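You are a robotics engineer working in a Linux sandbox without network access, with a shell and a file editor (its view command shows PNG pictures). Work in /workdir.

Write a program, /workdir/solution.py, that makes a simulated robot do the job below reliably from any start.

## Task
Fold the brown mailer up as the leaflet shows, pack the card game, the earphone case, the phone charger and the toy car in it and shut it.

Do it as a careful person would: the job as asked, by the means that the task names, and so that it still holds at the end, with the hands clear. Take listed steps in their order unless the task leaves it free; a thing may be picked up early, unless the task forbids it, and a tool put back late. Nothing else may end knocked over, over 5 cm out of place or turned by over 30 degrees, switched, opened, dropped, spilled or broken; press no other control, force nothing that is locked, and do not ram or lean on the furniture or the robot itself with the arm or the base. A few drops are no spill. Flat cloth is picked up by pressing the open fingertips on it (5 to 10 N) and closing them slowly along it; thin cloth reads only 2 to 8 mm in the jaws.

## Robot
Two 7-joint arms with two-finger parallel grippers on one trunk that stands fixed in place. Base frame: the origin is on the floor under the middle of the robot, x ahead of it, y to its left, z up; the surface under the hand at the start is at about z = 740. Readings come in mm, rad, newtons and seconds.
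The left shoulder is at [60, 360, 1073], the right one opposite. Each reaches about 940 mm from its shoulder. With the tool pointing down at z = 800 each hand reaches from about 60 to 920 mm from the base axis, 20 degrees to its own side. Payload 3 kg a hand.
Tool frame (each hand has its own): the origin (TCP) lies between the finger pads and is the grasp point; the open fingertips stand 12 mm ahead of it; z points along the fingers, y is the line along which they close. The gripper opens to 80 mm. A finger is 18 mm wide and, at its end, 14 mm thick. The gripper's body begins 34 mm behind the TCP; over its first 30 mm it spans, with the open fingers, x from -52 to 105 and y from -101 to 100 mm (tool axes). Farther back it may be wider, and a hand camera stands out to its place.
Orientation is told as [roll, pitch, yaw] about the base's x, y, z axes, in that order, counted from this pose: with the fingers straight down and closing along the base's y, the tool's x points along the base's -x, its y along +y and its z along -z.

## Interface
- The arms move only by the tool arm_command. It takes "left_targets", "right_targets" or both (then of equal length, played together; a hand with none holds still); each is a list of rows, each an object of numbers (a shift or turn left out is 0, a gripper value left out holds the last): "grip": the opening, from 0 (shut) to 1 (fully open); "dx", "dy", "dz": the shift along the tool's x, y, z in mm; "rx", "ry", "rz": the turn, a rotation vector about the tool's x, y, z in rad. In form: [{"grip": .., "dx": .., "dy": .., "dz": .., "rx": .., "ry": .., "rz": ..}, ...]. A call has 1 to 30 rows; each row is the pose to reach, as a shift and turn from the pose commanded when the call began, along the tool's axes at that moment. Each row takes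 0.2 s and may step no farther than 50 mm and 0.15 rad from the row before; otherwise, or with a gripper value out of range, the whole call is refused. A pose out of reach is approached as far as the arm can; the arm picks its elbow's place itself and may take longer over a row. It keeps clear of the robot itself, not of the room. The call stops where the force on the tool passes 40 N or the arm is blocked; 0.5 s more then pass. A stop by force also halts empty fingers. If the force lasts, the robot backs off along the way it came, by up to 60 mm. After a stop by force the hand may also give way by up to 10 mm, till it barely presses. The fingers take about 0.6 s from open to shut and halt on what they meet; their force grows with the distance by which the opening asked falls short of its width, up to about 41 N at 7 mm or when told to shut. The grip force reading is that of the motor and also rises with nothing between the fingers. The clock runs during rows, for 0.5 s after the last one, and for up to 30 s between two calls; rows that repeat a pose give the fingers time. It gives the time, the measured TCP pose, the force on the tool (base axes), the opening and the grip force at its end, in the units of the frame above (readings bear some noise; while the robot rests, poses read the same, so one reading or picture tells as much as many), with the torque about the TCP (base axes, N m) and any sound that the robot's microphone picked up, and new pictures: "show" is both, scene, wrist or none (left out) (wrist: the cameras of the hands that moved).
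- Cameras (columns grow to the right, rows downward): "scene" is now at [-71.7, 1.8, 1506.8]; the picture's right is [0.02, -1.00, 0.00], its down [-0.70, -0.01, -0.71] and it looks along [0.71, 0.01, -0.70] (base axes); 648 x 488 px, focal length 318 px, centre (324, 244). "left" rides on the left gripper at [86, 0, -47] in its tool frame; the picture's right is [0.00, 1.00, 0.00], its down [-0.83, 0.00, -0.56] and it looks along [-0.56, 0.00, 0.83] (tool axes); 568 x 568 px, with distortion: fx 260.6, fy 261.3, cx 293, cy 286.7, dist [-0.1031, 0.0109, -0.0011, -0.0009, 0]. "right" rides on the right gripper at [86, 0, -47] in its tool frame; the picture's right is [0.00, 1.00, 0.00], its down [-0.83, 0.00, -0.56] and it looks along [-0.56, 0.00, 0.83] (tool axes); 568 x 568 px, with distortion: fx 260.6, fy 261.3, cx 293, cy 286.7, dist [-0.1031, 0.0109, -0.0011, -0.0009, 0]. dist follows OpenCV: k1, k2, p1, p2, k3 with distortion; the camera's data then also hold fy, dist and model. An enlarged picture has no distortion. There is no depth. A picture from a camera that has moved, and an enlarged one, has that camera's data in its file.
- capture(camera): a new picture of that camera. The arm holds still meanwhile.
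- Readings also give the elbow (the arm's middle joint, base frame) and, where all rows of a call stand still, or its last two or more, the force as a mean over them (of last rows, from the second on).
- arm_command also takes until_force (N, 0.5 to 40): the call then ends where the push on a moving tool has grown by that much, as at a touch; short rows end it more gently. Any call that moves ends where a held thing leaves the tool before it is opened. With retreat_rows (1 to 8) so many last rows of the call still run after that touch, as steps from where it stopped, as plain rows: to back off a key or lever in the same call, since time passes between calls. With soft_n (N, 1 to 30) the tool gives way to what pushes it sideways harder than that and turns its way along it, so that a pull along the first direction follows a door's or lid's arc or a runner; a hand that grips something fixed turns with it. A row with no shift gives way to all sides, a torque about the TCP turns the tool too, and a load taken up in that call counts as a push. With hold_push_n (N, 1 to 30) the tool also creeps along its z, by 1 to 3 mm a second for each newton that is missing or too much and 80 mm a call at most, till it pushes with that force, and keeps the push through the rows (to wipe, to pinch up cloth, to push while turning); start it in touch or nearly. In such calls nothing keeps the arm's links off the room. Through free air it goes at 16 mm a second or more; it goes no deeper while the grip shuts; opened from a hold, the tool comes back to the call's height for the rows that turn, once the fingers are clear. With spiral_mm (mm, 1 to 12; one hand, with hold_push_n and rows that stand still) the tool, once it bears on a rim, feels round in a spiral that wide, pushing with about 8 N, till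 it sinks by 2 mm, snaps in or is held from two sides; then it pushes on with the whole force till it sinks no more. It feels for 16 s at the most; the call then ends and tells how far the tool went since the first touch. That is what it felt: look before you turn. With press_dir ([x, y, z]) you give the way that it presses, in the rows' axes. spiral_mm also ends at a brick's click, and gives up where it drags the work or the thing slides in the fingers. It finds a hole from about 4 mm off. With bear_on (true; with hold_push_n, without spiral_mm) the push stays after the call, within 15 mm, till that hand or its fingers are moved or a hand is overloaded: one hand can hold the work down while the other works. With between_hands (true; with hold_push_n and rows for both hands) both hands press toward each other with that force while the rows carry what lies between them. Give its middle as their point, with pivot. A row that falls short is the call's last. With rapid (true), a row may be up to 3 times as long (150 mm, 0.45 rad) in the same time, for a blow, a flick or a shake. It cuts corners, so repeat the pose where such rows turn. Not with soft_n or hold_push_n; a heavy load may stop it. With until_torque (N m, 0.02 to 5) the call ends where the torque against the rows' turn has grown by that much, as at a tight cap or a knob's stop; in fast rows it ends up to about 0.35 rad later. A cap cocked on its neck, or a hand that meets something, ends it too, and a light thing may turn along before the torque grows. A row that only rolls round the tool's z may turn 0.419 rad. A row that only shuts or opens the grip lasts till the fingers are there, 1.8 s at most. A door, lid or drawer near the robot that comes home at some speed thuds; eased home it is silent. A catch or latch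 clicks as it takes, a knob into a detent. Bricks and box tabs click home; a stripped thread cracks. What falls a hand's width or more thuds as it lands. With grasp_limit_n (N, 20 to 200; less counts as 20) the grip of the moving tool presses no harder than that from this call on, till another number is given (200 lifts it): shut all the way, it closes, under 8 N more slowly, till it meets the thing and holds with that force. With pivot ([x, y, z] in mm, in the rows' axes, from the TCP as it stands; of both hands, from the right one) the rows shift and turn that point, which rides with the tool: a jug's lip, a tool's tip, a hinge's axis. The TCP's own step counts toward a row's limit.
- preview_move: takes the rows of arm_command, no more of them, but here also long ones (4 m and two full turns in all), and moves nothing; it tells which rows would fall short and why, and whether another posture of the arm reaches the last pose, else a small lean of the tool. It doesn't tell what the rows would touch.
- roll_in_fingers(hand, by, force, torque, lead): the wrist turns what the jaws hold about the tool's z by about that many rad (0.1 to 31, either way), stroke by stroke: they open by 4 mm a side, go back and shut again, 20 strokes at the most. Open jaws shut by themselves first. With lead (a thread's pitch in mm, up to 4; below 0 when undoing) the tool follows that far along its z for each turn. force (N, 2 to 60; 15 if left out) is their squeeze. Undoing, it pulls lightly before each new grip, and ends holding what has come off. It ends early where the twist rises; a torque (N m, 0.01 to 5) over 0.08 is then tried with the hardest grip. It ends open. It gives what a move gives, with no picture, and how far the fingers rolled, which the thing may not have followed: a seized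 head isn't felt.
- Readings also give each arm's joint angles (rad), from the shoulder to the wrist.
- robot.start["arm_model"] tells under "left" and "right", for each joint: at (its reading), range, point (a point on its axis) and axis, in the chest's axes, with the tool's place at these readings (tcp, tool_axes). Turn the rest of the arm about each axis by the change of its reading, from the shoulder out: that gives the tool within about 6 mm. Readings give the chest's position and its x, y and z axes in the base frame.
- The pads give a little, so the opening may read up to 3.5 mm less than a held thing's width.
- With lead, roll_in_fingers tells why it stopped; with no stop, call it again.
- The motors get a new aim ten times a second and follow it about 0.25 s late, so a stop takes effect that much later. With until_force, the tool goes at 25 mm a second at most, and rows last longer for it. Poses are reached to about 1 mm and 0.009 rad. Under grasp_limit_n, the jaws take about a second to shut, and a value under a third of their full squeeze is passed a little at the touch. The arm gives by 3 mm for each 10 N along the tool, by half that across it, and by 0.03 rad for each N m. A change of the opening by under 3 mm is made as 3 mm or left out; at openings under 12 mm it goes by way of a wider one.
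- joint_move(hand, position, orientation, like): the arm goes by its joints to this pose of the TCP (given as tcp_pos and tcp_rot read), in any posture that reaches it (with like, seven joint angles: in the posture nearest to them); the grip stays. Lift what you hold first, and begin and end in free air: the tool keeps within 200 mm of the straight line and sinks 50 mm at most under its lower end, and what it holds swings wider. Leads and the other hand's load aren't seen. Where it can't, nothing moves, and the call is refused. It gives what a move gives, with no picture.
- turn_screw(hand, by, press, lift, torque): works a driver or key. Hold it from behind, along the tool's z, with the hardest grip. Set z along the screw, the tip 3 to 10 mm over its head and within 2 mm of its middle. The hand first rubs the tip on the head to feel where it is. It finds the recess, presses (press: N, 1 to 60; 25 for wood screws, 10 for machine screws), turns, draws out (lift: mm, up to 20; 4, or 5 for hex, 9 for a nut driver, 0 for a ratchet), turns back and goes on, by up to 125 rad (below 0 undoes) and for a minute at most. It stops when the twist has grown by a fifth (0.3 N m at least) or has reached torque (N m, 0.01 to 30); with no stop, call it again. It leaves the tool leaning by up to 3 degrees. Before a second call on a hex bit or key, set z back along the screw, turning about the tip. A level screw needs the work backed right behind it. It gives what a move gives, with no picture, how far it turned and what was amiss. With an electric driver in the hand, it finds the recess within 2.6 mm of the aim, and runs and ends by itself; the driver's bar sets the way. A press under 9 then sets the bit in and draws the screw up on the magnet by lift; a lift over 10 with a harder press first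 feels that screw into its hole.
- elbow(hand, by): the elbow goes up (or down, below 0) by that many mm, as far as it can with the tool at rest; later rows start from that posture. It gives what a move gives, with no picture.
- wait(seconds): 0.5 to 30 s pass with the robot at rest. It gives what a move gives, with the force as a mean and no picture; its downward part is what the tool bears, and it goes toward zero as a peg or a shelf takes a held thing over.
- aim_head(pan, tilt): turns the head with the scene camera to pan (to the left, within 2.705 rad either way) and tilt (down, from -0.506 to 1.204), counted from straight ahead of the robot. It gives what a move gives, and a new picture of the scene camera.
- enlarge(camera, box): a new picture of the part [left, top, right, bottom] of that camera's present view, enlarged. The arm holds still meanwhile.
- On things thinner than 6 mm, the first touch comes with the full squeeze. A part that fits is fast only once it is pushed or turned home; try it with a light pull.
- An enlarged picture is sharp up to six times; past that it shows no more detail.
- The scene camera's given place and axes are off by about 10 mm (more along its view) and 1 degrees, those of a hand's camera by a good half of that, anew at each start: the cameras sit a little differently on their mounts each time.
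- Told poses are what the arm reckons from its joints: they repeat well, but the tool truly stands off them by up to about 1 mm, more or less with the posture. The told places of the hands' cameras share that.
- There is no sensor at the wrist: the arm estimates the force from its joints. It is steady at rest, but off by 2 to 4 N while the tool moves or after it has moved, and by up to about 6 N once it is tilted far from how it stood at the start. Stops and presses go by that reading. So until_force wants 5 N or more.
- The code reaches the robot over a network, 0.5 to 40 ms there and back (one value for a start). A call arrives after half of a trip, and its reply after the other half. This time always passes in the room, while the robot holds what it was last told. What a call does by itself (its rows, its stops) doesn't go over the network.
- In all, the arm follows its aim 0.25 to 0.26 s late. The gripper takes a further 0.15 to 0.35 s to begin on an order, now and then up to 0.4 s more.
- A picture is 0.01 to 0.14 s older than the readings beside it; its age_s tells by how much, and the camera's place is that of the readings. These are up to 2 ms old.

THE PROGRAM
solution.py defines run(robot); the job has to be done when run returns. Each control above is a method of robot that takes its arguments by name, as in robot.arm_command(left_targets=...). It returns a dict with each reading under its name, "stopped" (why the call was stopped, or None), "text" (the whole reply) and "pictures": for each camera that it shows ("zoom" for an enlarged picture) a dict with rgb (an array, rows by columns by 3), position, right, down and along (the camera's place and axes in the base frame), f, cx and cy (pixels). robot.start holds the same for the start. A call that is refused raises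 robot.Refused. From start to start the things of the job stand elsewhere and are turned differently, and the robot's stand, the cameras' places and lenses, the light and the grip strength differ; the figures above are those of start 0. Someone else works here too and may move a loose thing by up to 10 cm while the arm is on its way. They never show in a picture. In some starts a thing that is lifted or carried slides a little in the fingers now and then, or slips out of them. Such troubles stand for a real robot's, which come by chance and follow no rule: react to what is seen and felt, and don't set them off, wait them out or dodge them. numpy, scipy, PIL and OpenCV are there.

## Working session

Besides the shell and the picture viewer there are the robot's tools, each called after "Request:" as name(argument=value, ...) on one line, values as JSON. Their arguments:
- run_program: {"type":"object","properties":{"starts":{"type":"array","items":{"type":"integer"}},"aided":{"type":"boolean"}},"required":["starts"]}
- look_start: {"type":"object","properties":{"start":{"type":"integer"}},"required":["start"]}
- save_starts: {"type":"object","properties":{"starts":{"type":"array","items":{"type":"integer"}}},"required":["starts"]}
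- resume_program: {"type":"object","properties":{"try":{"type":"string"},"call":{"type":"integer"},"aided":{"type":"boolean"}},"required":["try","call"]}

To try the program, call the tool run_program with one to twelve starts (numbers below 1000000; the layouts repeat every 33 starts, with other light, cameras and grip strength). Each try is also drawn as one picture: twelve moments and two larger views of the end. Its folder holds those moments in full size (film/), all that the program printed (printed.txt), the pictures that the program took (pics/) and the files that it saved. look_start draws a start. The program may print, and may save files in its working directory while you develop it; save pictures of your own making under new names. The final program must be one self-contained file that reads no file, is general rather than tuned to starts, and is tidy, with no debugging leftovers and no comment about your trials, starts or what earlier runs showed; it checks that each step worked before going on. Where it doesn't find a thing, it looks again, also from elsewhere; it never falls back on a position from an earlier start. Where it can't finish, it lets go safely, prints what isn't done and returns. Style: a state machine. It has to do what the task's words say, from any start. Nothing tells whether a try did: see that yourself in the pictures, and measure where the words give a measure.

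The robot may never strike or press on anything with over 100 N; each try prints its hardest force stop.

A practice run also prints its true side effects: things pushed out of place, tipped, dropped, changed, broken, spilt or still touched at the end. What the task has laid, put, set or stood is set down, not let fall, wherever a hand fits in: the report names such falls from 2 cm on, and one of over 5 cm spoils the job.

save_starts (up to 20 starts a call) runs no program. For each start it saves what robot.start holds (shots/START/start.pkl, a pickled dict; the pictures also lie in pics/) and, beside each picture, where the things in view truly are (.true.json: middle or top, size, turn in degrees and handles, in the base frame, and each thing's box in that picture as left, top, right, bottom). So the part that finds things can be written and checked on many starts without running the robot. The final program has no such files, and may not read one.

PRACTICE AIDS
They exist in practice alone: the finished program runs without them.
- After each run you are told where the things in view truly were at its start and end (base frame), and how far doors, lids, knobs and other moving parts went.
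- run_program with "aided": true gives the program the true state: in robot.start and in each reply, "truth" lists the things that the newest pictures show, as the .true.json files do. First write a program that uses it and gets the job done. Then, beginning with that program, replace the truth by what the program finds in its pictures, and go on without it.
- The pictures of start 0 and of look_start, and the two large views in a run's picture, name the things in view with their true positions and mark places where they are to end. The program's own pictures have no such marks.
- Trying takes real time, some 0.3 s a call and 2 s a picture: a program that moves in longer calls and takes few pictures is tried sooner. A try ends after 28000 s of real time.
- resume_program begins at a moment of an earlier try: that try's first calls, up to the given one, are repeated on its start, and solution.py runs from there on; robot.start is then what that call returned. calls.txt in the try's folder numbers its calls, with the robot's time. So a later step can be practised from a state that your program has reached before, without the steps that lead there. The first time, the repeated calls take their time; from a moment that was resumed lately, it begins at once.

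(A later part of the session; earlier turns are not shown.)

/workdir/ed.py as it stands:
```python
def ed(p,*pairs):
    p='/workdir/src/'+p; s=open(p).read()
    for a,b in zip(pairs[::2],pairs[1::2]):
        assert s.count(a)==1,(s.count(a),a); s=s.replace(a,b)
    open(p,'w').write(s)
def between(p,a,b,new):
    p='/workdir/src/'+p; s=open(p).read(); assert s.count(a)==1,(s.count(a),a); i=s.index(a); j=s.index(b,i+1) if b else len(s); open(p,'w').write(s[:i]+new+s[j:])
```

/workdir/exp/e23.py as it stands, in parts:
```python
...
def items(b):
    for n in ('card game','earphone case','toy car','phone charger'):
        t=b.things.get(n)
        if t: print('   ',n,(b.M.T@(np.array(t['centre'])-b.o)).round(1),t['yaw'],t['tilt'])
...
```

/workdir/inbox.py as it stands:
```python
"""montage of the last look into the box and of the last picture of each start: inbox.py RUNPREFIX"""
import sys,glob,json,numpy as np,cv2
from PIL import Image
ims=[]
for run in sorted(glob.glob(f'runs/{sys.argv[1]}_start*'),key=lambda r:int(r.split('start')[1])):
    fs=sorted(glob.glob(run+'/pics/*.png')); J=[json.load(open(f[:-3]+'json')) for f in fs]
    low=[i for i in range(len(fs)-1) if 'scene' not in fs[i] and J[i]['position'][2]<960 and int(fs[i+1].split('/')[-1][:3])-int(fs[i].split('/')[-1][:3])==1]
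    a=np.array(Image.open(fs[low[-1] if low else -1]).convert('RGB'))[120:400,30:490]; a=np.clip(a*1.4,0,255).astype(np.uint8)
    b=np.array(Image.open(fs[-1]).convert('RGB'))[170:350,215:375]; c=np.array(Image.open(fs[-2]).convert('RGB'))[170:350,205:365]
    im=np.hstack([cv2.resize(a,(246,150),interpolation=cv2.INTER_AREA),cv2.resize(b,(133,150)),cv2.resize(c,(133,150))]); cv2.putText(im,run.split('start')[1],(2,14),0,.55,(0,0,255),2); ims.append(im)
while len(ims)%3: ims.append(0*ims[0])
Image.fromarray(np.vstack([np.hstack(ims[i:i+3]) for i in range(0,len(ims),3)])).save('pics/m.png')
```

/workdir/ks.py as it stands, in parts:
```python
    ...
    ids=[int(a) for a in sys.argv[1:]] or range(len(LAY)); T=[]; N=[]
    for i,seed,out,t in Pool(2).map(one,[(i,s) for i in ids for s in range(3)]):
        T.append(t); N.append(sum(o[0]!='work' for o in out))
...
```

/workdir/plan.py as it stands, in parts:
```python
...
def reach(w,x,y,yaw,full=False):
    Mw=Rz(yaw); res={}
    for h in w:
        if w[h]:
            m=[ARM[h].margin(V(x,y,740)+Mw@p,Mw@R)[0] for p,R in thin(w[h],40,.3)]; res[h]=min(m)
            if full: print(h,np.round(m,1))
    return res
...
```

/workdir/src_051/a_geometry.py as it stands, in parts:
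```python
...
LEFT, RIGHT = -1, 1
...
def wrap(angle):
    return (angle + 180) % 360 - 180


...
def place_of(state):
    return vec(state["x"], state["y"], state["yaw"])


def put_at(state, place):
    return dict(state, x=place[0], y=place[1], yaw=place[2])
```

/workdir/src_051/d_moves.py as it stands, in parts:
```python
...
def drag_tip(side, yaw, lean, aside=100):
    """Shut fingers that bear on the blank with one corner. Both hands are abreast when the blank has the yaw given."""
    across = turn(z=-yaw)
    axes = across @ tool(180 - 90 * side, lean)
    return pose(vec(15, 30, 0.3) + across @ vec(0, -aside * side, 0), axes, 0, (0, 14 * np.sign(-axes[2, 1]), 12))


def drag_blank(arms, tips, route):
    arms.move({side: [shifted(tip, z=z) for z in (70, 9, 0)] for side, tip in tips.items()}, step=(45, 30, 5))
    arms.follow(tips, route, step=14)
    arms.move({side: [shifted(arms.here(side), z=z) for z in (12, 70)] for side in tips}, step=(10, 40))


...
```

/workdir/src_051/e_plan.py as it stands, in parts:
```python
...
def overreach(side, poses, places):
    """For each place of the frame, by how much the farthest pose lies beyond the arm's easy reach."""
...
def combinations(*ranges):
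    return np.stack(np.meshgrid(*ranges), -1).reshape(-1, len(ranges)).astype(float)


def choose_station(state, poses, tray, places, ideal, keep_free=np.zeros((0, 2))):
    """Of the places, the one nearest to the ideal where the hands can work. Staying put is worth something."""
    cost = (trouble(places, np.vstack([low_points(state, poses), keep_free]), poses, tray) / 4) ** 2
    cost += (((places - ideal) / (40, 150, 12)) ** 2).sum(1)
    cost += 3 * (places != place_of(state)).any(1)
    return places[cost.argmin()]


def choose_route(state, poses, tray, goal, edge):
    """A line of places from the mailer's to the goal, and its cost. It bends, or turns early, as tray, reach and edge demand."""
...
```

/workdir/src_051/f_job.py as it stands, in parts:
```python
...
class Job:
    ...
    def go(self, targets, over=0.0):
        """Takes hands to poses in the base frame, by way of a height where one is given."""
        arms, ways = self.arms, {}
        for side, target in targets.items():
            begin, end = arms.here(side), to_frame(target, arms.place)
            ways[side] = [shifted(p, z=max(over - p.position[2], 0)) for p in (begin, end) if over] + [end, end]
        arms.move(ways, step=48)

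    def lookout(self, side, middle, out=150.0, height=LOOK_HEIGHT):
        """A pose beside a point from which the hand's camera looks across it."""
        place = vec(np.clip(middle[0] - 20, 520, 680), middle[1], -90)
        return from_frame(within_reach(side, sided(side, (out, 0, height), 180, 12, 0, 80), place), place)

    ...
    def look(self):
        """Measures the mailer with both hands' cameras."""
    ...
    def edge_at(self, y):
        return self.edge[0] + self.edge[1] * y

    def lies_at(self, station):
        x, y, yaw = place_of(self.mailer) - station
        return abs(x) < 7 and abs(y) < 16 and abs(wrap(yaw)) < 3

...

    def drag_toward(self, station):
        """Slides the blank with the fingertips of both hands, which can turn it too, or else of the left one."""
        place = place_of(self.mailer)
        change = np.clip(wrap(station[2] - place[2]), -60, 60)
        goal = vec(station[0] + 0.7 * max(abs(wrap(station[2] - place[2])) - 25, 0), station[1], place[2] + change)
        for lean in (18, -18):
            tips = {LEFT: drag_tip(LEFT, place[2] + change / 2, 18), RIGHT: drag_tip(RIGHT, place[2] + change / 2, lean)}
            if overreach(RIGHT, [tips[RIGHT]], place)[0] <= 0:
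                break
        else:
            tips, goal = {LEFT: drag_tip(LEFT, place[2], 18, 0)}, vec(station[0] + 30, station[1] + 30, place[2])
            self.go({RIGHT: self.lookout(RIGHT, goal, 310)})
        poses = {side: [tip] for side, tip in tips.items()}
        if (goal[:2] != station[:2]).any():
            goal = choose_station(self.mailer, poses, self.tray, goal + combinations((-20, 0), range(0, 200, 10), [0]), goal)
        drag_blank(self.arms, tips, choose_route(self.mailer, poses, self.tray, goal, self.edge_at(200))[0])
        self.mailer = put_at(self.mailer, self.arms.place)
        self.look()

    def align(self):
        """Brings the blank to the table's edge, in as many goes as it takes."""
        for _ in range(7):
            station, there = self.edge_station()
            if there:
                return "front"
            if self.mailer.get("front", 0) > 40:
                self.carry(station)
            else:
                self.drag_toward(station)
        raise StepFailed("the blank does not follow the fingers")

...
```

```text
truly, at the start (base frame, mm): brown mailer middle [654.0, 127.0, 741.0], turned -40.0 degrees; card game middle [646.0, -159.0, 753.0], turned 40.0 degrees; brown mailer inside top [657.0, 130.0, 743.0], turned -40.0 degrees; earphone case middle [591.0, -218.0, 755.0], turned 131.0 degrees; phone charger middle [657.0, -288.0, 755.0], turned 125.0 degrees; toy car middle [718.0, -231.0, 754.0], turned 141.0 degrees; brown mailer front wall middle [599.0, 62.0, 741.0], turned to 0.0 degrees (shut 90.0, open 0.0); brown mailer back wall middle [709.0, 192.0, 741.0], turned to -0.0 degrees (shut 90.0, open 0.0); brown mailer left outer wall middle [560.0, 206.0, 741.0], turned to -0.0 degrees (shut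 90.0, open 0.0); brown mailer right outer wall middle [748.0, 48.0, 741.0], turned to -0.0 degrees (shut 90.0, open 0.0); lost property tray middle [655.0, -224.0, 748.0], turned 45.0 degrees; brown mailer left front ear middle [512.0, 137.0, 741.0], turned to -0.0 degrees (shut 90.0, open 0.0); brown mailer left back ear middle [620.0, 265.0, 741.0], turned to 0.0 degrees (shut 90.0, open 0.0); brown mailer right front ear middle [687.0, -12.0, 741.0], turned to -0.0 degrees (shut 90.0, open 0.0); brown mailer right back ear middle [796.0, 117.0, 741.0], turned to 0.0 degrees (shut 90.0, open 0.0); brown mailer left wall top middle [536.0, 227.0, 741.0], turned to 0.0 degrees (shut 90.0, open 0.0)
truly, at the end (base frame, mm): brown mailer left wall top middle [560.0, 198.0, 800.0], turned to 82.8 degrees (shut 90.0, open 0.0); brown mailer right wall top middle [565.0, 17.0, 800.0], turned to 82.1 degrees (shut 90.0, open 0.0); brown mailer left lid wing middle [561.0, 184.0, 776.0], turned to 103.2 degrees (shut 90.0, open 0.0); brown mailer left outer wall middle [560.0, 201.0, 771.0], turned to 89.6 degrees (shut 90.0, open 0.0); brown mailer right lid wing middle [565.0, 29.0, 776.0], turned to 100.8 degrees (shut 90.0, open 0.0); brown mailer left inner wall middle [560.0, 194.0, 772.0], turned to 96.4 degrees (shut 90.0, open 0.0); brown mailer right outer wall middle [565.0, 14.0, 771.0], turned to 89.6 degrees (shut 90.0, open 0.0); brown mailer right inner wall middle [565.0, 21.0, 772.0], turned to 97.1 degrees (shut 90.0, open 0.0); brown mailer lid middle [563.0, 107.0, 797.0], turned to 91.4 degrees (shut 90.0, open 0.0); brown mailer back wall middle [619.0, 109.0, 771.0], turned to 91.0 degrees (shut 90.0, open 0.0); brown mailer front wall middle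 [506.0, 106.0, 770.0], turned to 89.3 degrees (shut 90.0, open 0.0); lost property tray middle [655.0, -224.0, 748.0], turned 45.0 degrees
truly, parts that move: brown mailer front wall turns from 90 (shut) to 0 (open) degrees: 0 at the start, 0 to 142.1 on the way, 89.3 at the end; brown mailer back wall turns from 90 (shut) to 0 (open) degrees: -0 at the start, -0 to 148.1 on the way, 91 at the end; brown mailer left outer wall turns from 90 (shut) to 0 (open) degrees: -0 at the start, -2 to 90.4 on the way, 89.6 at the end; brown mailer right outer wall turns from 90 (shut) to 0 (open) degrees: -0 at the start, -0 to 89.9 on the way, 89.6 at the end; brown mailer left front ear turns from 90 (shut) to 0 (open) degrees: -0 at the start, -16.2 to 172 on the way, 89.5 at the end; brown mailer left back ear turns from 90 (shut) to 0 (open) degrees: 0 at the start, -27.8 to 165.8 on the way, 89.5 at the end; brown mailer right front ear turns from 90 (shut) to 0 (open) degrees: -0 at the start, -16.2 to 172 on the way, 89.5 at the end; brown mailer right back ear turns from 90 (shut) to 0 (open) degrees: 0 at the start, -27.8 to 172 on the way, 89.5 at the end
The mailer is folded, packed and shut.

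start 75: the program ran to its end; ended at 463 s after 235 calls; force stops 0; side effects: none; picture: runs/051_start75/film.png
truly, at the start (base frame, mm): brown mailer middle [640.0, 239.0, 741.0], turned -19.0 degrees; card game middle [703.0, -47.0, 753.0], turned 76.0 degrees; brown mailer inside top [641.0, 243.0, 743.0], turned -19.0 degrees; earphone case middle [691.0, -126.0, 755.0], turned 167.0 degrees; phone charger middle [786.0, -146.0, 755.0], turned 161.0 degrees; toy car middle [803.0, -64.0, 754.0], turned 177.0 degrees; brown mailer left wall top middle [493.0, 290.0, 741.0], turned to -0.0 degrees (shut 90.0, open 0.0); brown mailer left inner wall middle [463.0, 300.0, 741.0], turned to -0.0 degrees (shut 90.0, open 0.0); brown mailer left front ear middle [504.0, 197.0, 741.0], turned to -0.0 degrees (shut 90.0, open 0.0); brown mailer left outer wall middle [524.0, 279.0, 741.0], turned to -0.0 degrees (shut 90.0, open 0.0); brown mailer left back ear middle [559.0, 356.0, 741.0], turned to 0.0 degrees (shut 90.0, open 0.0); brown mailer front wall middle [612.0, 159.0, 741.0], turned to 0.0 degrees (shut 90.0, open 0.0); brown mailer back wall middle [668.0, 320.0, 741.0], turned to -0.0 degrees (shut 90.0, open 0.0); brown mailer left lid wing middle [597.0, 434.0, 741.0], turned to 0.0 degrees (shut 90.0, open 0.0); lost property tray middle [747.0, -95.0, 748.0], turned 81.0 degrees; brown mailer lid middle [695.0, 400.0, 741.0], turned to -0.0 degrees (shut 90.0, open 0.0)
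truly, at the end (base frame, mm): brown mailer left wall top middle [565.0, 201.0, 800.0], turned to 82.3 degrees (shut 90.0, open 0.0); brown mailer right wall top middle [563.0, 21.0, 800.0], turned to 82.6 degrees (shut 90.0, open 0.0); brown mailer left lid wing middle [565.0, 188.0, 776.0], turned to 103.2 degrees (shut 90.0, open 0.0); brown mailer left outer wall middle [565.0, 205.0, 771.0], turned to 89.6 degrees (shut 90.0, open 0.0); brown mailer left inner wall middle [565.0, 198.0, 772.0], turned to 97.0 degrees (shut 90.0, open 0.0); brown mailer right lid wing middle [564.0, 33.0, 776.0], turned to 100.8 degrees (shut 90.0, open 0.0); brown mailer right outer wall middle [563.0, 18.0, 771.0], turned to 89.6 degrees (shut 90.0, open 0.0); brown mailer right inner wall middle [563.0, 25.0, 772.0], turned to 96.7 degrees (shut 90.0, open 0.0); brown mailer lid middle [564.0, 111.0, 797.0], turned to 91.4 degrees (shut 90.0, open 0.0); brown mailer back wall middle [620.0, 111.0, 771.0], turned to 91.0 degrees (shut 90.0, open 0.0); brown mailer front wall middle [507.0, 112.0, 770.0], turned to 89.3 degrees (shut 90.0, open 0.0); lost property tray middle [747.0, -95.0, 748.0], turned 81.0 degrees
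truly, parts that move: brown mailer left wall top turns from 90 (shut) to 0 (open) degrees: -0 at the start, -0 to 82.7 on the way, 82.3 at the end; brown mailer left inner wall turns from 90 (shut) to 0 (open) degrees: -0 at the start, -0 to 106.7 on the way, 97 at the end; brown mailer left front ear turns from 90 (shut) to 0 (open) degrees: -0 at the start, -13.5 to 172 on the way, 89.5 at the end; brown mailer left outer wall turns from 90 (shut) to 0 (open) degrees: -0 at the start, -1.9 to 90.4 on the way, 89.6 at the end; brown mailer left back ear turns from 90 (shut) to 0 (open) degrees: 0 at the start, -28.1 to 168.6 on the way, 89.5 at the end; brown mailer front wall turns from 90 (shut) to 0 (open) degrees: 0 at the start, 0 to 141.3 on the way, 89.3 at the end; brown mailer back wall turns from 90 (shut) to 0 (open) degrees: -0 at the start, -0 to 148.2 on the way, 91 at the end; brown mailer left lid wing turns from 90 (shut) to 0 (open) degrees: 0 at the start, 0 to 172 on the way, 103.2 at the end
Trouble with packing the four things: a finger came down on the earphone case or its neighbour
The mailer is folded, packed and shut.

start 66: the program ran to its end; ended at 444 s after 213 calls; force stops 0; side effects: none; picture: runs/051_start66/film.png
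truly, at the start (base frame, mm): brown mailer middle [711.0, 263.0, 741.0], turned 32.0 degrees; card game middle [751.0, -189.0, 753.0], turned -34.0 degrees; brown mailer inside top [709.0, 267.0, 743.0], turned 32.0 degrees; earphone case middle [680.0, -152.0, 755.0], turned 57.0 degrees; phone charger middle [630.0, -234.0, 755.0], turned 51.0 degrees; toy car middle [701.0, -278.0, 754.0], turned 67.0 degrees; brown mailer left back ear middle [569.0, 273.0, 741.0], turned to 0.0 degrees (shut 90.0, open 0.0); brown mailer left outer wall middle [608.0, 197.0, 741.0], turned to -0.0 degrees (shut 90.0, open 0.0); brown mailer left wall top middle [581.0, 180.0, 741.0], turned to 0.0 degrees (shut 90.0, open 0.0); brown mailer left inner wall middle [554.0, 163.0, 741.0], turned to 0.0 degrees (shut 90.0, open 0.0); brown mailer left lid wing middle [533.0, 352.0, 741.0], turned to 0.0 degrees (shut 90.0, open 0.0); brown mailer back wall middle [665.0, 336.0, 741.0], turned to -0.0 degrees (shut 90.0, open 0.0); brown mailer lid middle [620.0, 406.0, 741.0], turned to -0.0 degrees (shut 90.0, open 0.0); brown mailer left front ear middle [660.0, 131.0, 741.0], turned to -0.0 degrees (shut 90.0, open 0.0); brown mailer front wall middle [757.0, 191.0, 741.0], turned to 0.0 degrees (shut 90.0, open 0.0); brown mailer tuck flap middle [577.0, 474.0, 741.0], turned to -0.0 degrees (shut 90.0, open 0.0)
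truly, at the end (base frame, mm): brown mailer left wall top middle [586.0, 213.0, 800.0], turned to 79.6 degrees (shut 90.0, open 0.0); brown mailer right wall top middle [591.0, 33.0, 800.0], turned to 81.5 degrees (shut 90.0, open 0.0); brown mailer left lid wing middle [587.0, 200.0, 776.0], turned to 103.2 degrees (shut 90.0, open 0.0); brown mailer left outer wall middle [586.0, 216.0, 771.0], turned to 89.6 degrees (shut 90.0, open 0.0); brown mailer left inner wall middle [586.0, 209.0, 772.0], turned to 99.5 degrees (shut 90.0, open 0.0); brown mailer right lid wing middle [591.0, 45.0, 776.0], turned to 101.5 degrees (shut 90.0, open 0.0); brown mailer right outer wall middle [591.0, 29.0, 771.0], turned to 89.6 degrees (shut 90.0, open 0.0); brown mailer right inner wall middle [591.0, 37.0, 772.0], turned to 97.7 degrees (shut 90.0, open 0.0); brown mailer lid middle [589.0, 123.0, 797.0], turned to 91.4 degrees (shut 90.0, open 0.0); brown mailer back wall middle [644.0, 125.0, 771.0], turned to 91.0 degrees (shut 90.0, open 0.0); brown mailer front wall middle [532.0, 121.0, 770.0], turned to 89.3 degrees (shut 90.0, open 0.0); lost property tray middle [691.0, -215.0, 748.0], turned -29.0 degrees
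truly, parts that move: brown mailer left back ear turns from 90 (shut) to 0 (open) degrees: 0 at the start, -26.5 to 161.9 on the way, 89.5 at the end; brown mailer left outer wall turns from 90 (shut) to 0 (open) degrees: -0 at the start, -0.7 to 90.4 on the way, 89.6 at the end; brown mailer left wall top turns from 90 (shut) to 0 (open) degrees: 0 at the start, 0 to 79.7 on the way, 79.6 at the end; brown mailer left inner wall turns from 90 (shut) to 0 (open) degrees: 0 at the start, 0 to 118.3 on the way, 99.5 at the end; brown mailer left lid wing turns from 90 (shut) to 0 (open) degrees: 0 at the start, 0 to 172 on the way, 103.2 at the end; brown mailer back wall turns from 90 (shut) to 0 (open) degrees: -0 at the start, -0 to 147.2 on the way, 91 at the end; brown mailer lid turns from 90 (shut) to 0 (open) degrees: -0 at the start, -17 to 91.4 on the way, 91.4 at the end; brown mailer left front ear turns from 90 (shut) to 0 (open) degrees: -0 at the start, -13.4 to 172 on the way, 89.5 at the end
The mailer is folded, packed and shut.
```

```bash
cd /workdir; python inbox.py 051; for s in 050_start29 050_start30 051_start55 051_start88 051_start73 051_start79; do echo == $s; grep -v "capture$\|arm_command$\|wait$" runs/$s/calls.txt | cut -c1-150; done; OMP_NUM_THREADS=1 python rp.py 051_start139 left_side | cut -c1-120
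```

```text
== 050_start29
78 178.3 s joint_move
== 050_start30
78 176.4 s joint_move
== 051_start55
89 194.3 s joint_move
120 266.9 s joint_move
== 051_start88
89 194.5 s joint_move
121 273.6 s joint_move
== 051_start73
3 4.7 s aim_head
== 051_start79
86 183.5 s joint_move
  look 016_right.png True [696.2 344.1 -26.2] {}
align edge [531.   0.] tray [792.1  26.5  75.5]
  look 026_right.png True [609.5 307.9 -29.5] {}
  look 036_right.png True [597.3 309.5 -29.6] {}
  look 046_right.png True [595.3 310.1 -29.7] {}
  look 056_right.png True [595.4 310.2 -29.7] {}
  look 066_right.png True [595.2 309.9 -29.7] {}
  look 074_right.png True [571.1 276.   -4.5] {}
  look 083_right.png True [565.4 271.3   0.9] {}
Trouble with laying the blank at the table's edge: the blank does not follow the fingers
  look 090_right.png True [565.1 271.3   0.9] {}
align edge [531.   0.] tray [792.1  26.5  75.5]
align edge [531.   0.] tray [792.1  26.5  75.5]
  look 102_right.png True [565.4 272.6   0.3] {'front': 85}
align edge [531.   0.] tray [792.1  26.5  75.5]
  look 117_right.png True [574.8 249.5   5.9] {'front': 85, 'back': 86, 'lid': -18}
```

View /workdir/pics/m.png

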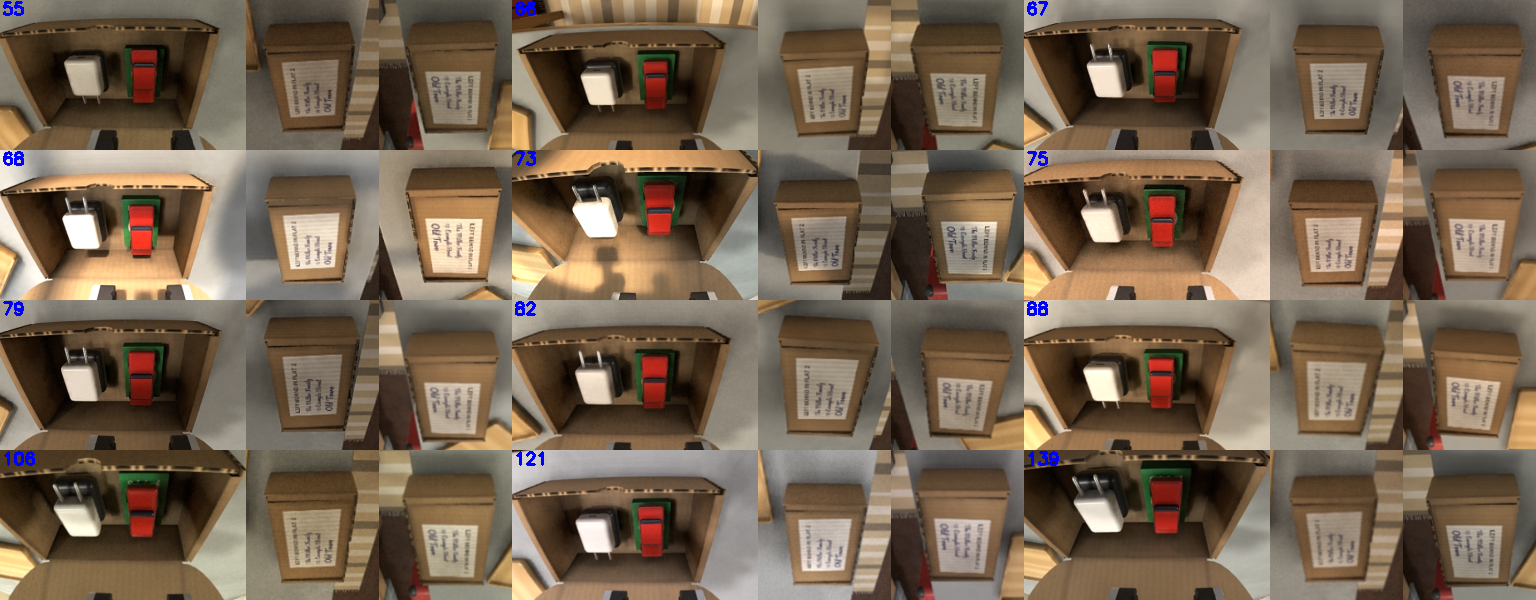

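```bash
cd /workdir && python - <<'EOF'
from ed import *
between('f_job.py','    def drag_toward(self, station):','    def align(self):','''    def drag_toward(self, station):
        """Slides and turns the blank with the fingertips of both hands. The left one alone fetches it within their reach."""
        def halt_near(*place):
            places = place + combinations((-20, 0), range(0, 200, 10), [0])
            return choose_station(self.mailer, {side: [tip] for side, tip in tips.items()}, self.tray, places, place)

        place = place_of(self.mailer)
        to_turn = wrap(station[2] - place[2])
        change = np.clip(to_turn, -60, 60)
        for lean in (18, -18):
            tips = {LEFT: drag_tip(LEFT, place[2] + change / 2, 18), RIGHT: drag_tip(RIGHT, place[2] + change / 2, lean)}
            if in_reach := overreach(RIGHT, [tips[RIGHT]], place)[0] <= 0:
                break
        goal = halt_near(station[0] + 30, station[1] + 30, place[2])
        if not in_reach and not self.lies_at(goal):
            tips = {LEFT: drag_tip(LEFT, place[2], 18, 0)}
            self.go({RIGHT: self.lookout(RIGHT, goal, 310)})
        elif abs(to_turn) > 25:
            goal = halt_near(station[0] + 0.7 * (abs(to_turn) - 25), station[1], place[2] + change)
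        else:
            goal = station
        route, _ = choose_route(self.mailer, {side: [tip] for side, tip in tips.items()}, self.tray, goal, self.edge_at(200))
        drag_blank(self.arms, tips, route)
        self.mailer = put_at(self.mailer, self.arms.place)
        self.look()

''')
EOF
sed -n '/def drag_toward/,/def align/p' src/f_job.py | tail -8; sed -i 's/for s in range(3)\]/for s in range(5)]/' ks.py; OMP_NUM_THREADS=1 python -W ignore ks.py 2>&1 | tail -30 | cut -c1-250; for r in runs/05[01]_start*; do echo -n "${r#runs/}:$(grep joint_move $r/calls.txt | awk '{printf "%s ",$2}') | "; done; echo; grep -h -B1 "passed its limit" runs/04[39]_start*/log.txt | cut -c1-200
```

```text
        else:
            goal = station
        route, _ = choose_route(self.mailer, {side: [tip] for side, tip in tips.items()}, self.tray, goal, self.edge_at(200))
        drag_blank(self.arms, tips, route)
        self.mailer = put_at(self.mailer, self.arms.place)
        self.look()

    def align(self):
7 1 5:carryr c6 r-24 e22 [590, 40, -90] | 6:work c13 r-151 e99 [590, 41, -88]
10 3 2:carryr c11 r-10 e36 [560, 280, -100] | 5:work c14 r2 e99 [582, 289, -124]
13 1 0:draglr c99 r16 e39 [544, 190, -39]
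13 2 0:draglr c99 r16 e39 [544, 190, -39]
13 3 0:draglr c99 r16 e39 [544, 190, -39]
13 4 0:draglr c99 r16 e39 [544, 190, -39]
22 1 5:carryr c14 r-51 e42 [550, 0, -100]
22 4 4:carryr c13 r-42 e41 [550, 0, -100]
cpu 2.0875173557812507 3.0130291289999995 moves 5.7 8
050_start20:168.0  | 050_start21:183.2  | 050_start22:168.8 242.6  | 050_start23:182.4  | 050_start24:171.5  | 050_start25:176.0  | 050_start26:171.1  | 050_start27:191.1  | 050_start28:172.0  | 050_start29:178.3  | 050_start30:176.4  | 050_start31:167.7  | 051_start106:133.6 263.7  | 051_start121:171.6 249.7  | 051_start139:187.8 247.8  | 051_start55:194.3 266.9  | 051_start66:174.7  | 051_start67:204.3  | 051_start68:190.2  | 051_start73: | 051_start75:170.3  | 051_start79:183.5  | 051_start82:179.9 380.4 399.5  | 051_start88:194.5 273.6  | 
ALIGN  #32 t39 edge [433.   0.] tray [ 731.8 -179.     9.3]
      TXT 34 ['stopped in row 7 (left hand): the force on the tool passed its limit at 40 N']
      TXT 35 ['stopped in row 4 (left hand): the force on the tool passed its limit at 40 N']
--
ALIGN  #32 t38 edge [430.   -0.3] tray [ 655.  -225.4   45.5]
      TXT 34 ['stopped in row 7 (left hand): the force on the tool passed its limit at 40 N']
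--
ALIGN  #41 t51 edge [532.   -0.3] tray [793.7  27.6  75.8]
      TXT 43 ['stopped in row 8 (left hand): the force on the tool passed its limit at 40 N']
--
ALIGN  #32 t37 edge [478.   -0.4] tray [ 654.4 -140.3   48.6]
      TXT 34 ['stopped in row 8 (left hand): the force on the tool passed its limit at 40 N']
--
ALIGN  #33 t38 edge [482.   0.] tray [669.9  -3.  155. ]
      TXT 35 ['stopped in row 6 (left hand): the force on the tool passed its limit at 40 N']
--
ALIGN  #34 t40 edge [429.   -0.3] tray [ 595.3 -168.1  175.4]
      TXT 36 ['stopped in row 7 (left hand): the force on the tool passed its limit at 40 N']
```

```bash
cd /workdir; for f in runs/04[0-9]_start*/log.txt runs/038*/log.txt; do awk -v f=${f%/log.txt} '/^PACK/{p=1} /^WINGS/{p=0} p&&/left the tool/{n=9; print f} n>0&&/left the tool|FAILED|spot|^PACK|^WINGS|heard/{print substr($0,1,150); n--; if(/^WINGS/||(/^PACK/&&n<5))n=0}' $f; done | head -120
```

```text
runs/040_start1
      TXT 215 ['stopped in row 10 (right hand): the held thing left the tool; the commanded pose is now the measured one']
runs/040_start1
      TXT 216 ['stopped in row 3 (left hand): the held thing left the tool; the commanded pose is now the measured one']
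runs/040_start16
      TXT 232 ['stopped in row 12 (right hand): the held thing left the tool; the commanded pose is now the measured one']
runs/040_start16
      TXT 251 ['stopped in row 10 (right hand): the held thing left the tool; the commanded pose is now the measured one']
runs/040_start2
      TXT 203 ['stopped in row 11 (right hand): the held thing left the tool; the commanded pose is now the measured one']
runs/040_start4
      TXT 195 ['stopped in row 2 (right hand): the held thing left the tool; the commanded pose is now the measured one']
runs/040_start5
      TXT 350 ['stopped in row 10 (left hand): the held thing left the tool; the commanded pose is now the measured one']
runs/040_start5
      TXT 361 ['stopped in row 10 (right hand): the held thing left the tool; the commanded pose is now the measured one']
    FAILED <run_path>.StepFailed: the mailer is not to be seen
    FAILED <run_path>.StepFailed: the mailer is not to be seen
    FAILED <run_path>.FellShort: a hand did not reach its pose
    FAILED <run_path>.FellShort: a hand did not reach its pose
    FAILED <run_path>.FellShort: a hand did not reach its pose
runs/040_start9
      TXT 222 ['stopped in row 11 (left hand): the held thing left the tool; the commanded pose is now the measured one']
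runs/040_start9
      TXT 223 ['stopped in row 2 (right hand): the held thing left the tool; the commanded pose is now the measured one']
runs/040_start9
      TXT 241 ['stopped in row 3 (right hand): the held thing left the tool; the commanded pose is now the measured one']
runs/042_start16
      TXT 158 ['stopped in row 3 (left hand): the held thing left the tool; the commanded pose is now the measured one']
runs/042_start16
      TXT 159 ['stopped in row 1 (left hand): the held thing left the tool; the commanded pose is now the measured one']
    FAILED <run_path>.StepFailed: the earphone case is not between the fingers
PACK 1 #168 t321
    spot #173 earphone case None ([281.0, 23.0, 755.0], 192, 0)
    spot #175 earphone case [593.2  29.1  96. ] ([592.0, 29.0, 755.0], 102.0, 0) ERR [-0.2 -1.2] -6
    spot #175 toy car [705.5 -38.4 114. ] ([701.0, -39.0, 754.0], 115.0, 0) ERR [-1.4 -4.3] -1
    spot #175 phone charger [624.8 -71.7  98. ] ([621.0, -62.0, 755.0], 99.0, 0) ERR [-10.2  -2.2] -1
    spot #177 earphone case [592.8  25.5 106. ] ([592.0, 29.0, 755.0], 102.0, 0) ERR [-3.6 -0.1] 4
    spot #187 earphone case [31.4 -3.9 80. ] ([33.0, -1.0, 753.0], 267, 0) ERR [ 3.  -1.4] -7
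runs/042_start16
      TXT 196 ['stopped in row 16 (left hand): the held thing left the tool; the commanded pose is now the measured one']
    FAILED <run_path>.StepFailed: the toy car is not between the fingers
PACK 2 #204 t381
    spot #209 toy car None ([244.0, 7.0, 756.0], -77, 175)
    spot #211 toy car [575.7  70.7  12. ] ([575.0, 67.0, 756.0], -167.0, 175) ERR [-1.5 -3.4] -1
    spot #211 phone charger [624.8 -71.6  98. ] ([621.0, -62.0, 755.0], 99.0, 0) ERR [-10.1  -2.3] -1
    spot #213 toy car [576.1  68.6  14. ] ([575.0, 67.0, 756.0], -167.0, 175) ERR [-1.4 -1.3] 1
    spot #225 toy car [-35.2   2.   90. ] ([-34.0, 0.0, 769.0], -90, 180) ERR [-2.  -1.2] 0
PACK 3 #226 t413
runs/043_start17
      TXT 147 ['stopped in row 19 (right hand): the held thing left the tool; the commanded pose is now the measured one']
    spot #154 card game None ([398.0, 24.0, 757.0], 179, 14)
    FAILED <run_path>.StepFailed: the card game is not to be seen in the box
PACK  #162 t322
    spot #167 card game None ([398.0, 24.0, 757.0], 179, 14)
    spot #169 card game None ([606.0, -173.0, 757.0], 93.0, 14)
    spot #169 earphone case [ 783.  -223.6   86. ] ([780.0, -222.0, 755.0], -85.0, 0) ERR [1.9 2.8] -9
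    spot #169 toy car [ 684.  -136.1  106. ] ([684.0, -136.0, 754.0], -75.0, 0) ERR [ 0.1 -0.1] 1
    spot #169 phone charger [ 773.  -115.3   94. ] ([767.0, -126.0, 755.0], -91.0, 0) ERR [-10.8   5.8] 5
runs/043_start17
      TXT 193 ['stopped in row 3 (right hand): the held thing left the tool; the commanded pose is now the measured one']
    FAILED <run_path>.StepFailed: the earphone case is not between the fingers
PACK 1 #202 t378
    spot #207 earphone case None ([459.0, 193.0, 755.0], 4, 0)
    spot #209 earphone case [ 783.8 -222.7   88. ] ([780.0, -222.0, 755.0], -82.0, 0) ERR [1.3 3.6] -10
    spot #209 toy car [ 684.  -136.1  106. ] ([684.0, -136.0, 754.0], -75.0, 0) ERR [ 0.1 -0.1] 1
    spot #209 phone charger [ 773.  -115.3   94. ] ([767.0, -126.0, 755.0], -91.0, 0) ERR [-10.8   5.8] 5
    spot #211 earphone case [ 779.2 -219.9  104. ] ([780.0, -222.0, 755.0], -82.0, 0) ERR [-2.2 -0.6] 6
    spot #222 earphone case [34.7 -2.1 80. ] ([34.0, 1.0, 753.0], 265, 0) ERR [3. 1.] -5
runs/043_start35
      TXT 184 ['stopped in row 5 (right hand): the held thing left the tool; the commanded pose is now the measured one']
    FAILED <run_path>.StepFailed: the toy car is not between the fingers
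PACK 2 #192 t351
    spot #197 toy car None ([335.0, 148.0, 754.0], -59, 0)
    spot #199 toy car [ 724.5 -236.6   32. ] ([721.0, -236.0, 754.0], -149.0, 0) ERR [-2.7  2.3] 1
    spot #199 phone charger [ 667.1 -298.2  126. ] ([657.0, -288.0, 755.0], 125.0, 0) ERR [-14.1  -2.4] 1
    spot #201 toy car [ 720.8 -237.    30. ] ([721.0, -236.0, 754.0], -149.0, 0) ERR [0.7 0.7] -1
    spot #211 toy car [-33.6  -0.4  90. ] ([-34.0, 2.0, 769.0], -90, 0) ERR [2.4 0.4] 0
PACK 3 #212 t381
runs/049_start39
      TXT 173 ['heard: thud', 'stopped in row 22 (right hand): the held thing left the tool; the commanded pose is now the measured one']
    FAILED <run_path>.StepFailed: the toy car is not between the fingers
PACK 3 #183 t346
    spot #186 toy car None ([572.0, 27.0, 749.0], 35.0, 0) 
    spot #188 toy car [570.1  25.9  36. ] ([572.0, 27.0, 749.0], 35.0, 0) s0.87 ERR [-2.2  0.2] 1
    spot #190 toy car [570.5  25.5  34. ] ([572.0, 27.0, 749.0], 35.0, 0) s0.87 ERR [-2.1 -0.3] -1
    spot #202 toy car [-34.4   2.9  90. ] ([-35.0, 6.0, 769.0], 89, 0) s0.90 ERR [-3.1 -0.7] 1
WINGS 4 #208 t381
runs/049_start52
      TXT 210 ['stopped in row 19 (right hand): the held thing left the tool; the commanded pose is now the measured one']
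    FAILED <run_path>.StepFailed: the toy car is not between the fingers
PACK 3 #218 t395
    spot #221 toy car [ 579.6 -177.7   64. ] SIDE ([581.0, -177.0, 754.0], 56.0, 0) s0.85 ERR [-1.3  0.8] 8
    spot #223 toy car [ 580. -179.   58.] ([581.0, -177.0, 754.0], 56.0, 0) s0.80 ERR [-2.2 -0.3] 2
    spot #233 toy car [-35.2   3.8  90. ] ([-34.0, 4.0, 769.0], 90, 0) s0.88 ERR [-0.2  1.2] 0
WINGS 4 #239 t427
runs/038_start6
      TXT 145 ['stopped in row 3 (right hand): the held thing left the tool; the commanded pose is now the measured one']
    FAILED <run_path>.StepFailed: the toy car slipped out of the fingers
PACK 2 #154 t296
    spot #157 toy car [ 705.4 -313.2   52. ] ([706.0, -313.0, 754.0], 51.0, 0) ERR [-0.5  0.3] 1
    spot #157 phone charger [ 642.2 -266.5   40. ] ([649.0, -260.0, 755.0], 39.0, 0) ERR [-9.4 -0.8] 1
    spot #159 toy car [ 705.  -315.2   52. ] ([706.0, -313.0, 754.0], 51.0, 0) ERR [-2.3 -0.6] 1
    spot #170 toy car [560.4 193.9   0. ] ([562.0, 195.0, 769.0], 4.0, 0) ERR [-1.6 -1. ] -4
PACK 3 #171 t322
runs/038_start6
      TXT 179 ['stopped in row 12 (right hand): the held thing left the tool; the commanded pose is now the measured one']
    FAILED <run_path>.StepFailed: the phone charger slipped out of the fingers
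PACK 3 #187 t344
    spot #190 phone charger None ([565.0, -169.0, 750.0], 4.0, 0) 
    spot #192 phone charger [ 559.  -170.8    2. ] ([565.0, -169.0, 750.0], 4.0, 0) ERR [-6.1 -1.4] -2
    spot #194 phone charger [ 560.3 -170.4    0. ] ([565.0, -169.0, 750.0], 4.0, 0) ERR [-4.8 -1.1] -4
    spot #205 phone charger None ([569.0, 128.0, 773.0], 7.0, 0) 
    FAILED <run_path>.StepFailed: the phone charger is not at its place in the box
PACK 3 #212 t373
runs/038_start7
      TXT 203 ['stopped in row 12 (right hand): the held thing left the tool; the commanded pose is now the measured one']
    FAILED <run_path>.StepFailed: the lid does not stay shut
```

```bash
cd /workdir && diff -r src src_051; cmp solution.py solution_051.py && echo same
```

```text
diff -r src/f_job.py src_051/f_job.py
263,267c263
<         """Slides and turns the blank with the fingertips of both hands. The left one alone fetches it within their reach."""
<         def halt_near(*place):
<             places = place + combinations((-20, 0), range(0, 200, 10), [0])
<             return choose_station(self.mailer, {side: [tip] for side, tip in tips.items()}, self.tray, places, place)
< 
---
>         """Slides the blank with the fingertips of both hands, which can turn it too, or else of the left one."""
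269,270c265,266
<         to_turn = wrap(station[2] - place[2])
<         change = np.clip(to_turn, -60, 60)
---
>         change = np.clip(wrap(station[2] - place[2]), -60, 60)
>         goal = vec(station[0] + 0.7 * max(abs(wrap(station[2] - place[2])) - 25, 0), station[1], place[2] + change)
273c269
<             if in_reach := overreach(RIGHT, [tips[RIGHT]], place)[0] <= 0:
---
>             if overreach(RIGHT, [tips[RIGHT]], place)[0] <= 0:
275,280d270
<         goal = halt_near(station[0] + 30, station[1] + 30, place[2])
<         if not in_reach and not self.lies_at(goal):
<             tips = {LEFT: drag_tip(LEFT, place[2], 18, 0)}
<             self.go({RIGHT: self.lookout(RIGHT, goal, 310)})
<         elif abs(to_turn) > 25:
<             goal = halt_near(station[0] + 0.7 * (abs(to_turn) - 25), station[1], place[2] + change)
282,284c272,277
<             goal = station
<         route, _ = choose_route(self.mailer, {side: [tip] for side, tip in tips.items()}, self.tray, goal, self.edge_at(200))
<         drag_blank(self.arms, tips, route)
---
>             tips, goal = {LEFT: drag_tip(LEFT, place[2], 18, 0)}, vec(station[0] + 30, station[1] + 30, place[2])
>             self.go({RIGHT: self.lookout(RIGHT, goal, 310)})
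>         poses = {side: [tip] for side, tip in tips.items()}
>         if (goal[:2] != station[:2]).any():
>             goal = choose_station(self.mailer, poses, self.tray, goal + combinations((-20, 0), range(0, 200, 10), [0]), goal)
>         drag_blank(self.arms, tips, choose_route(self.mailer, poses, self.tray, goal, self.edge_at(200))[0])
same
```

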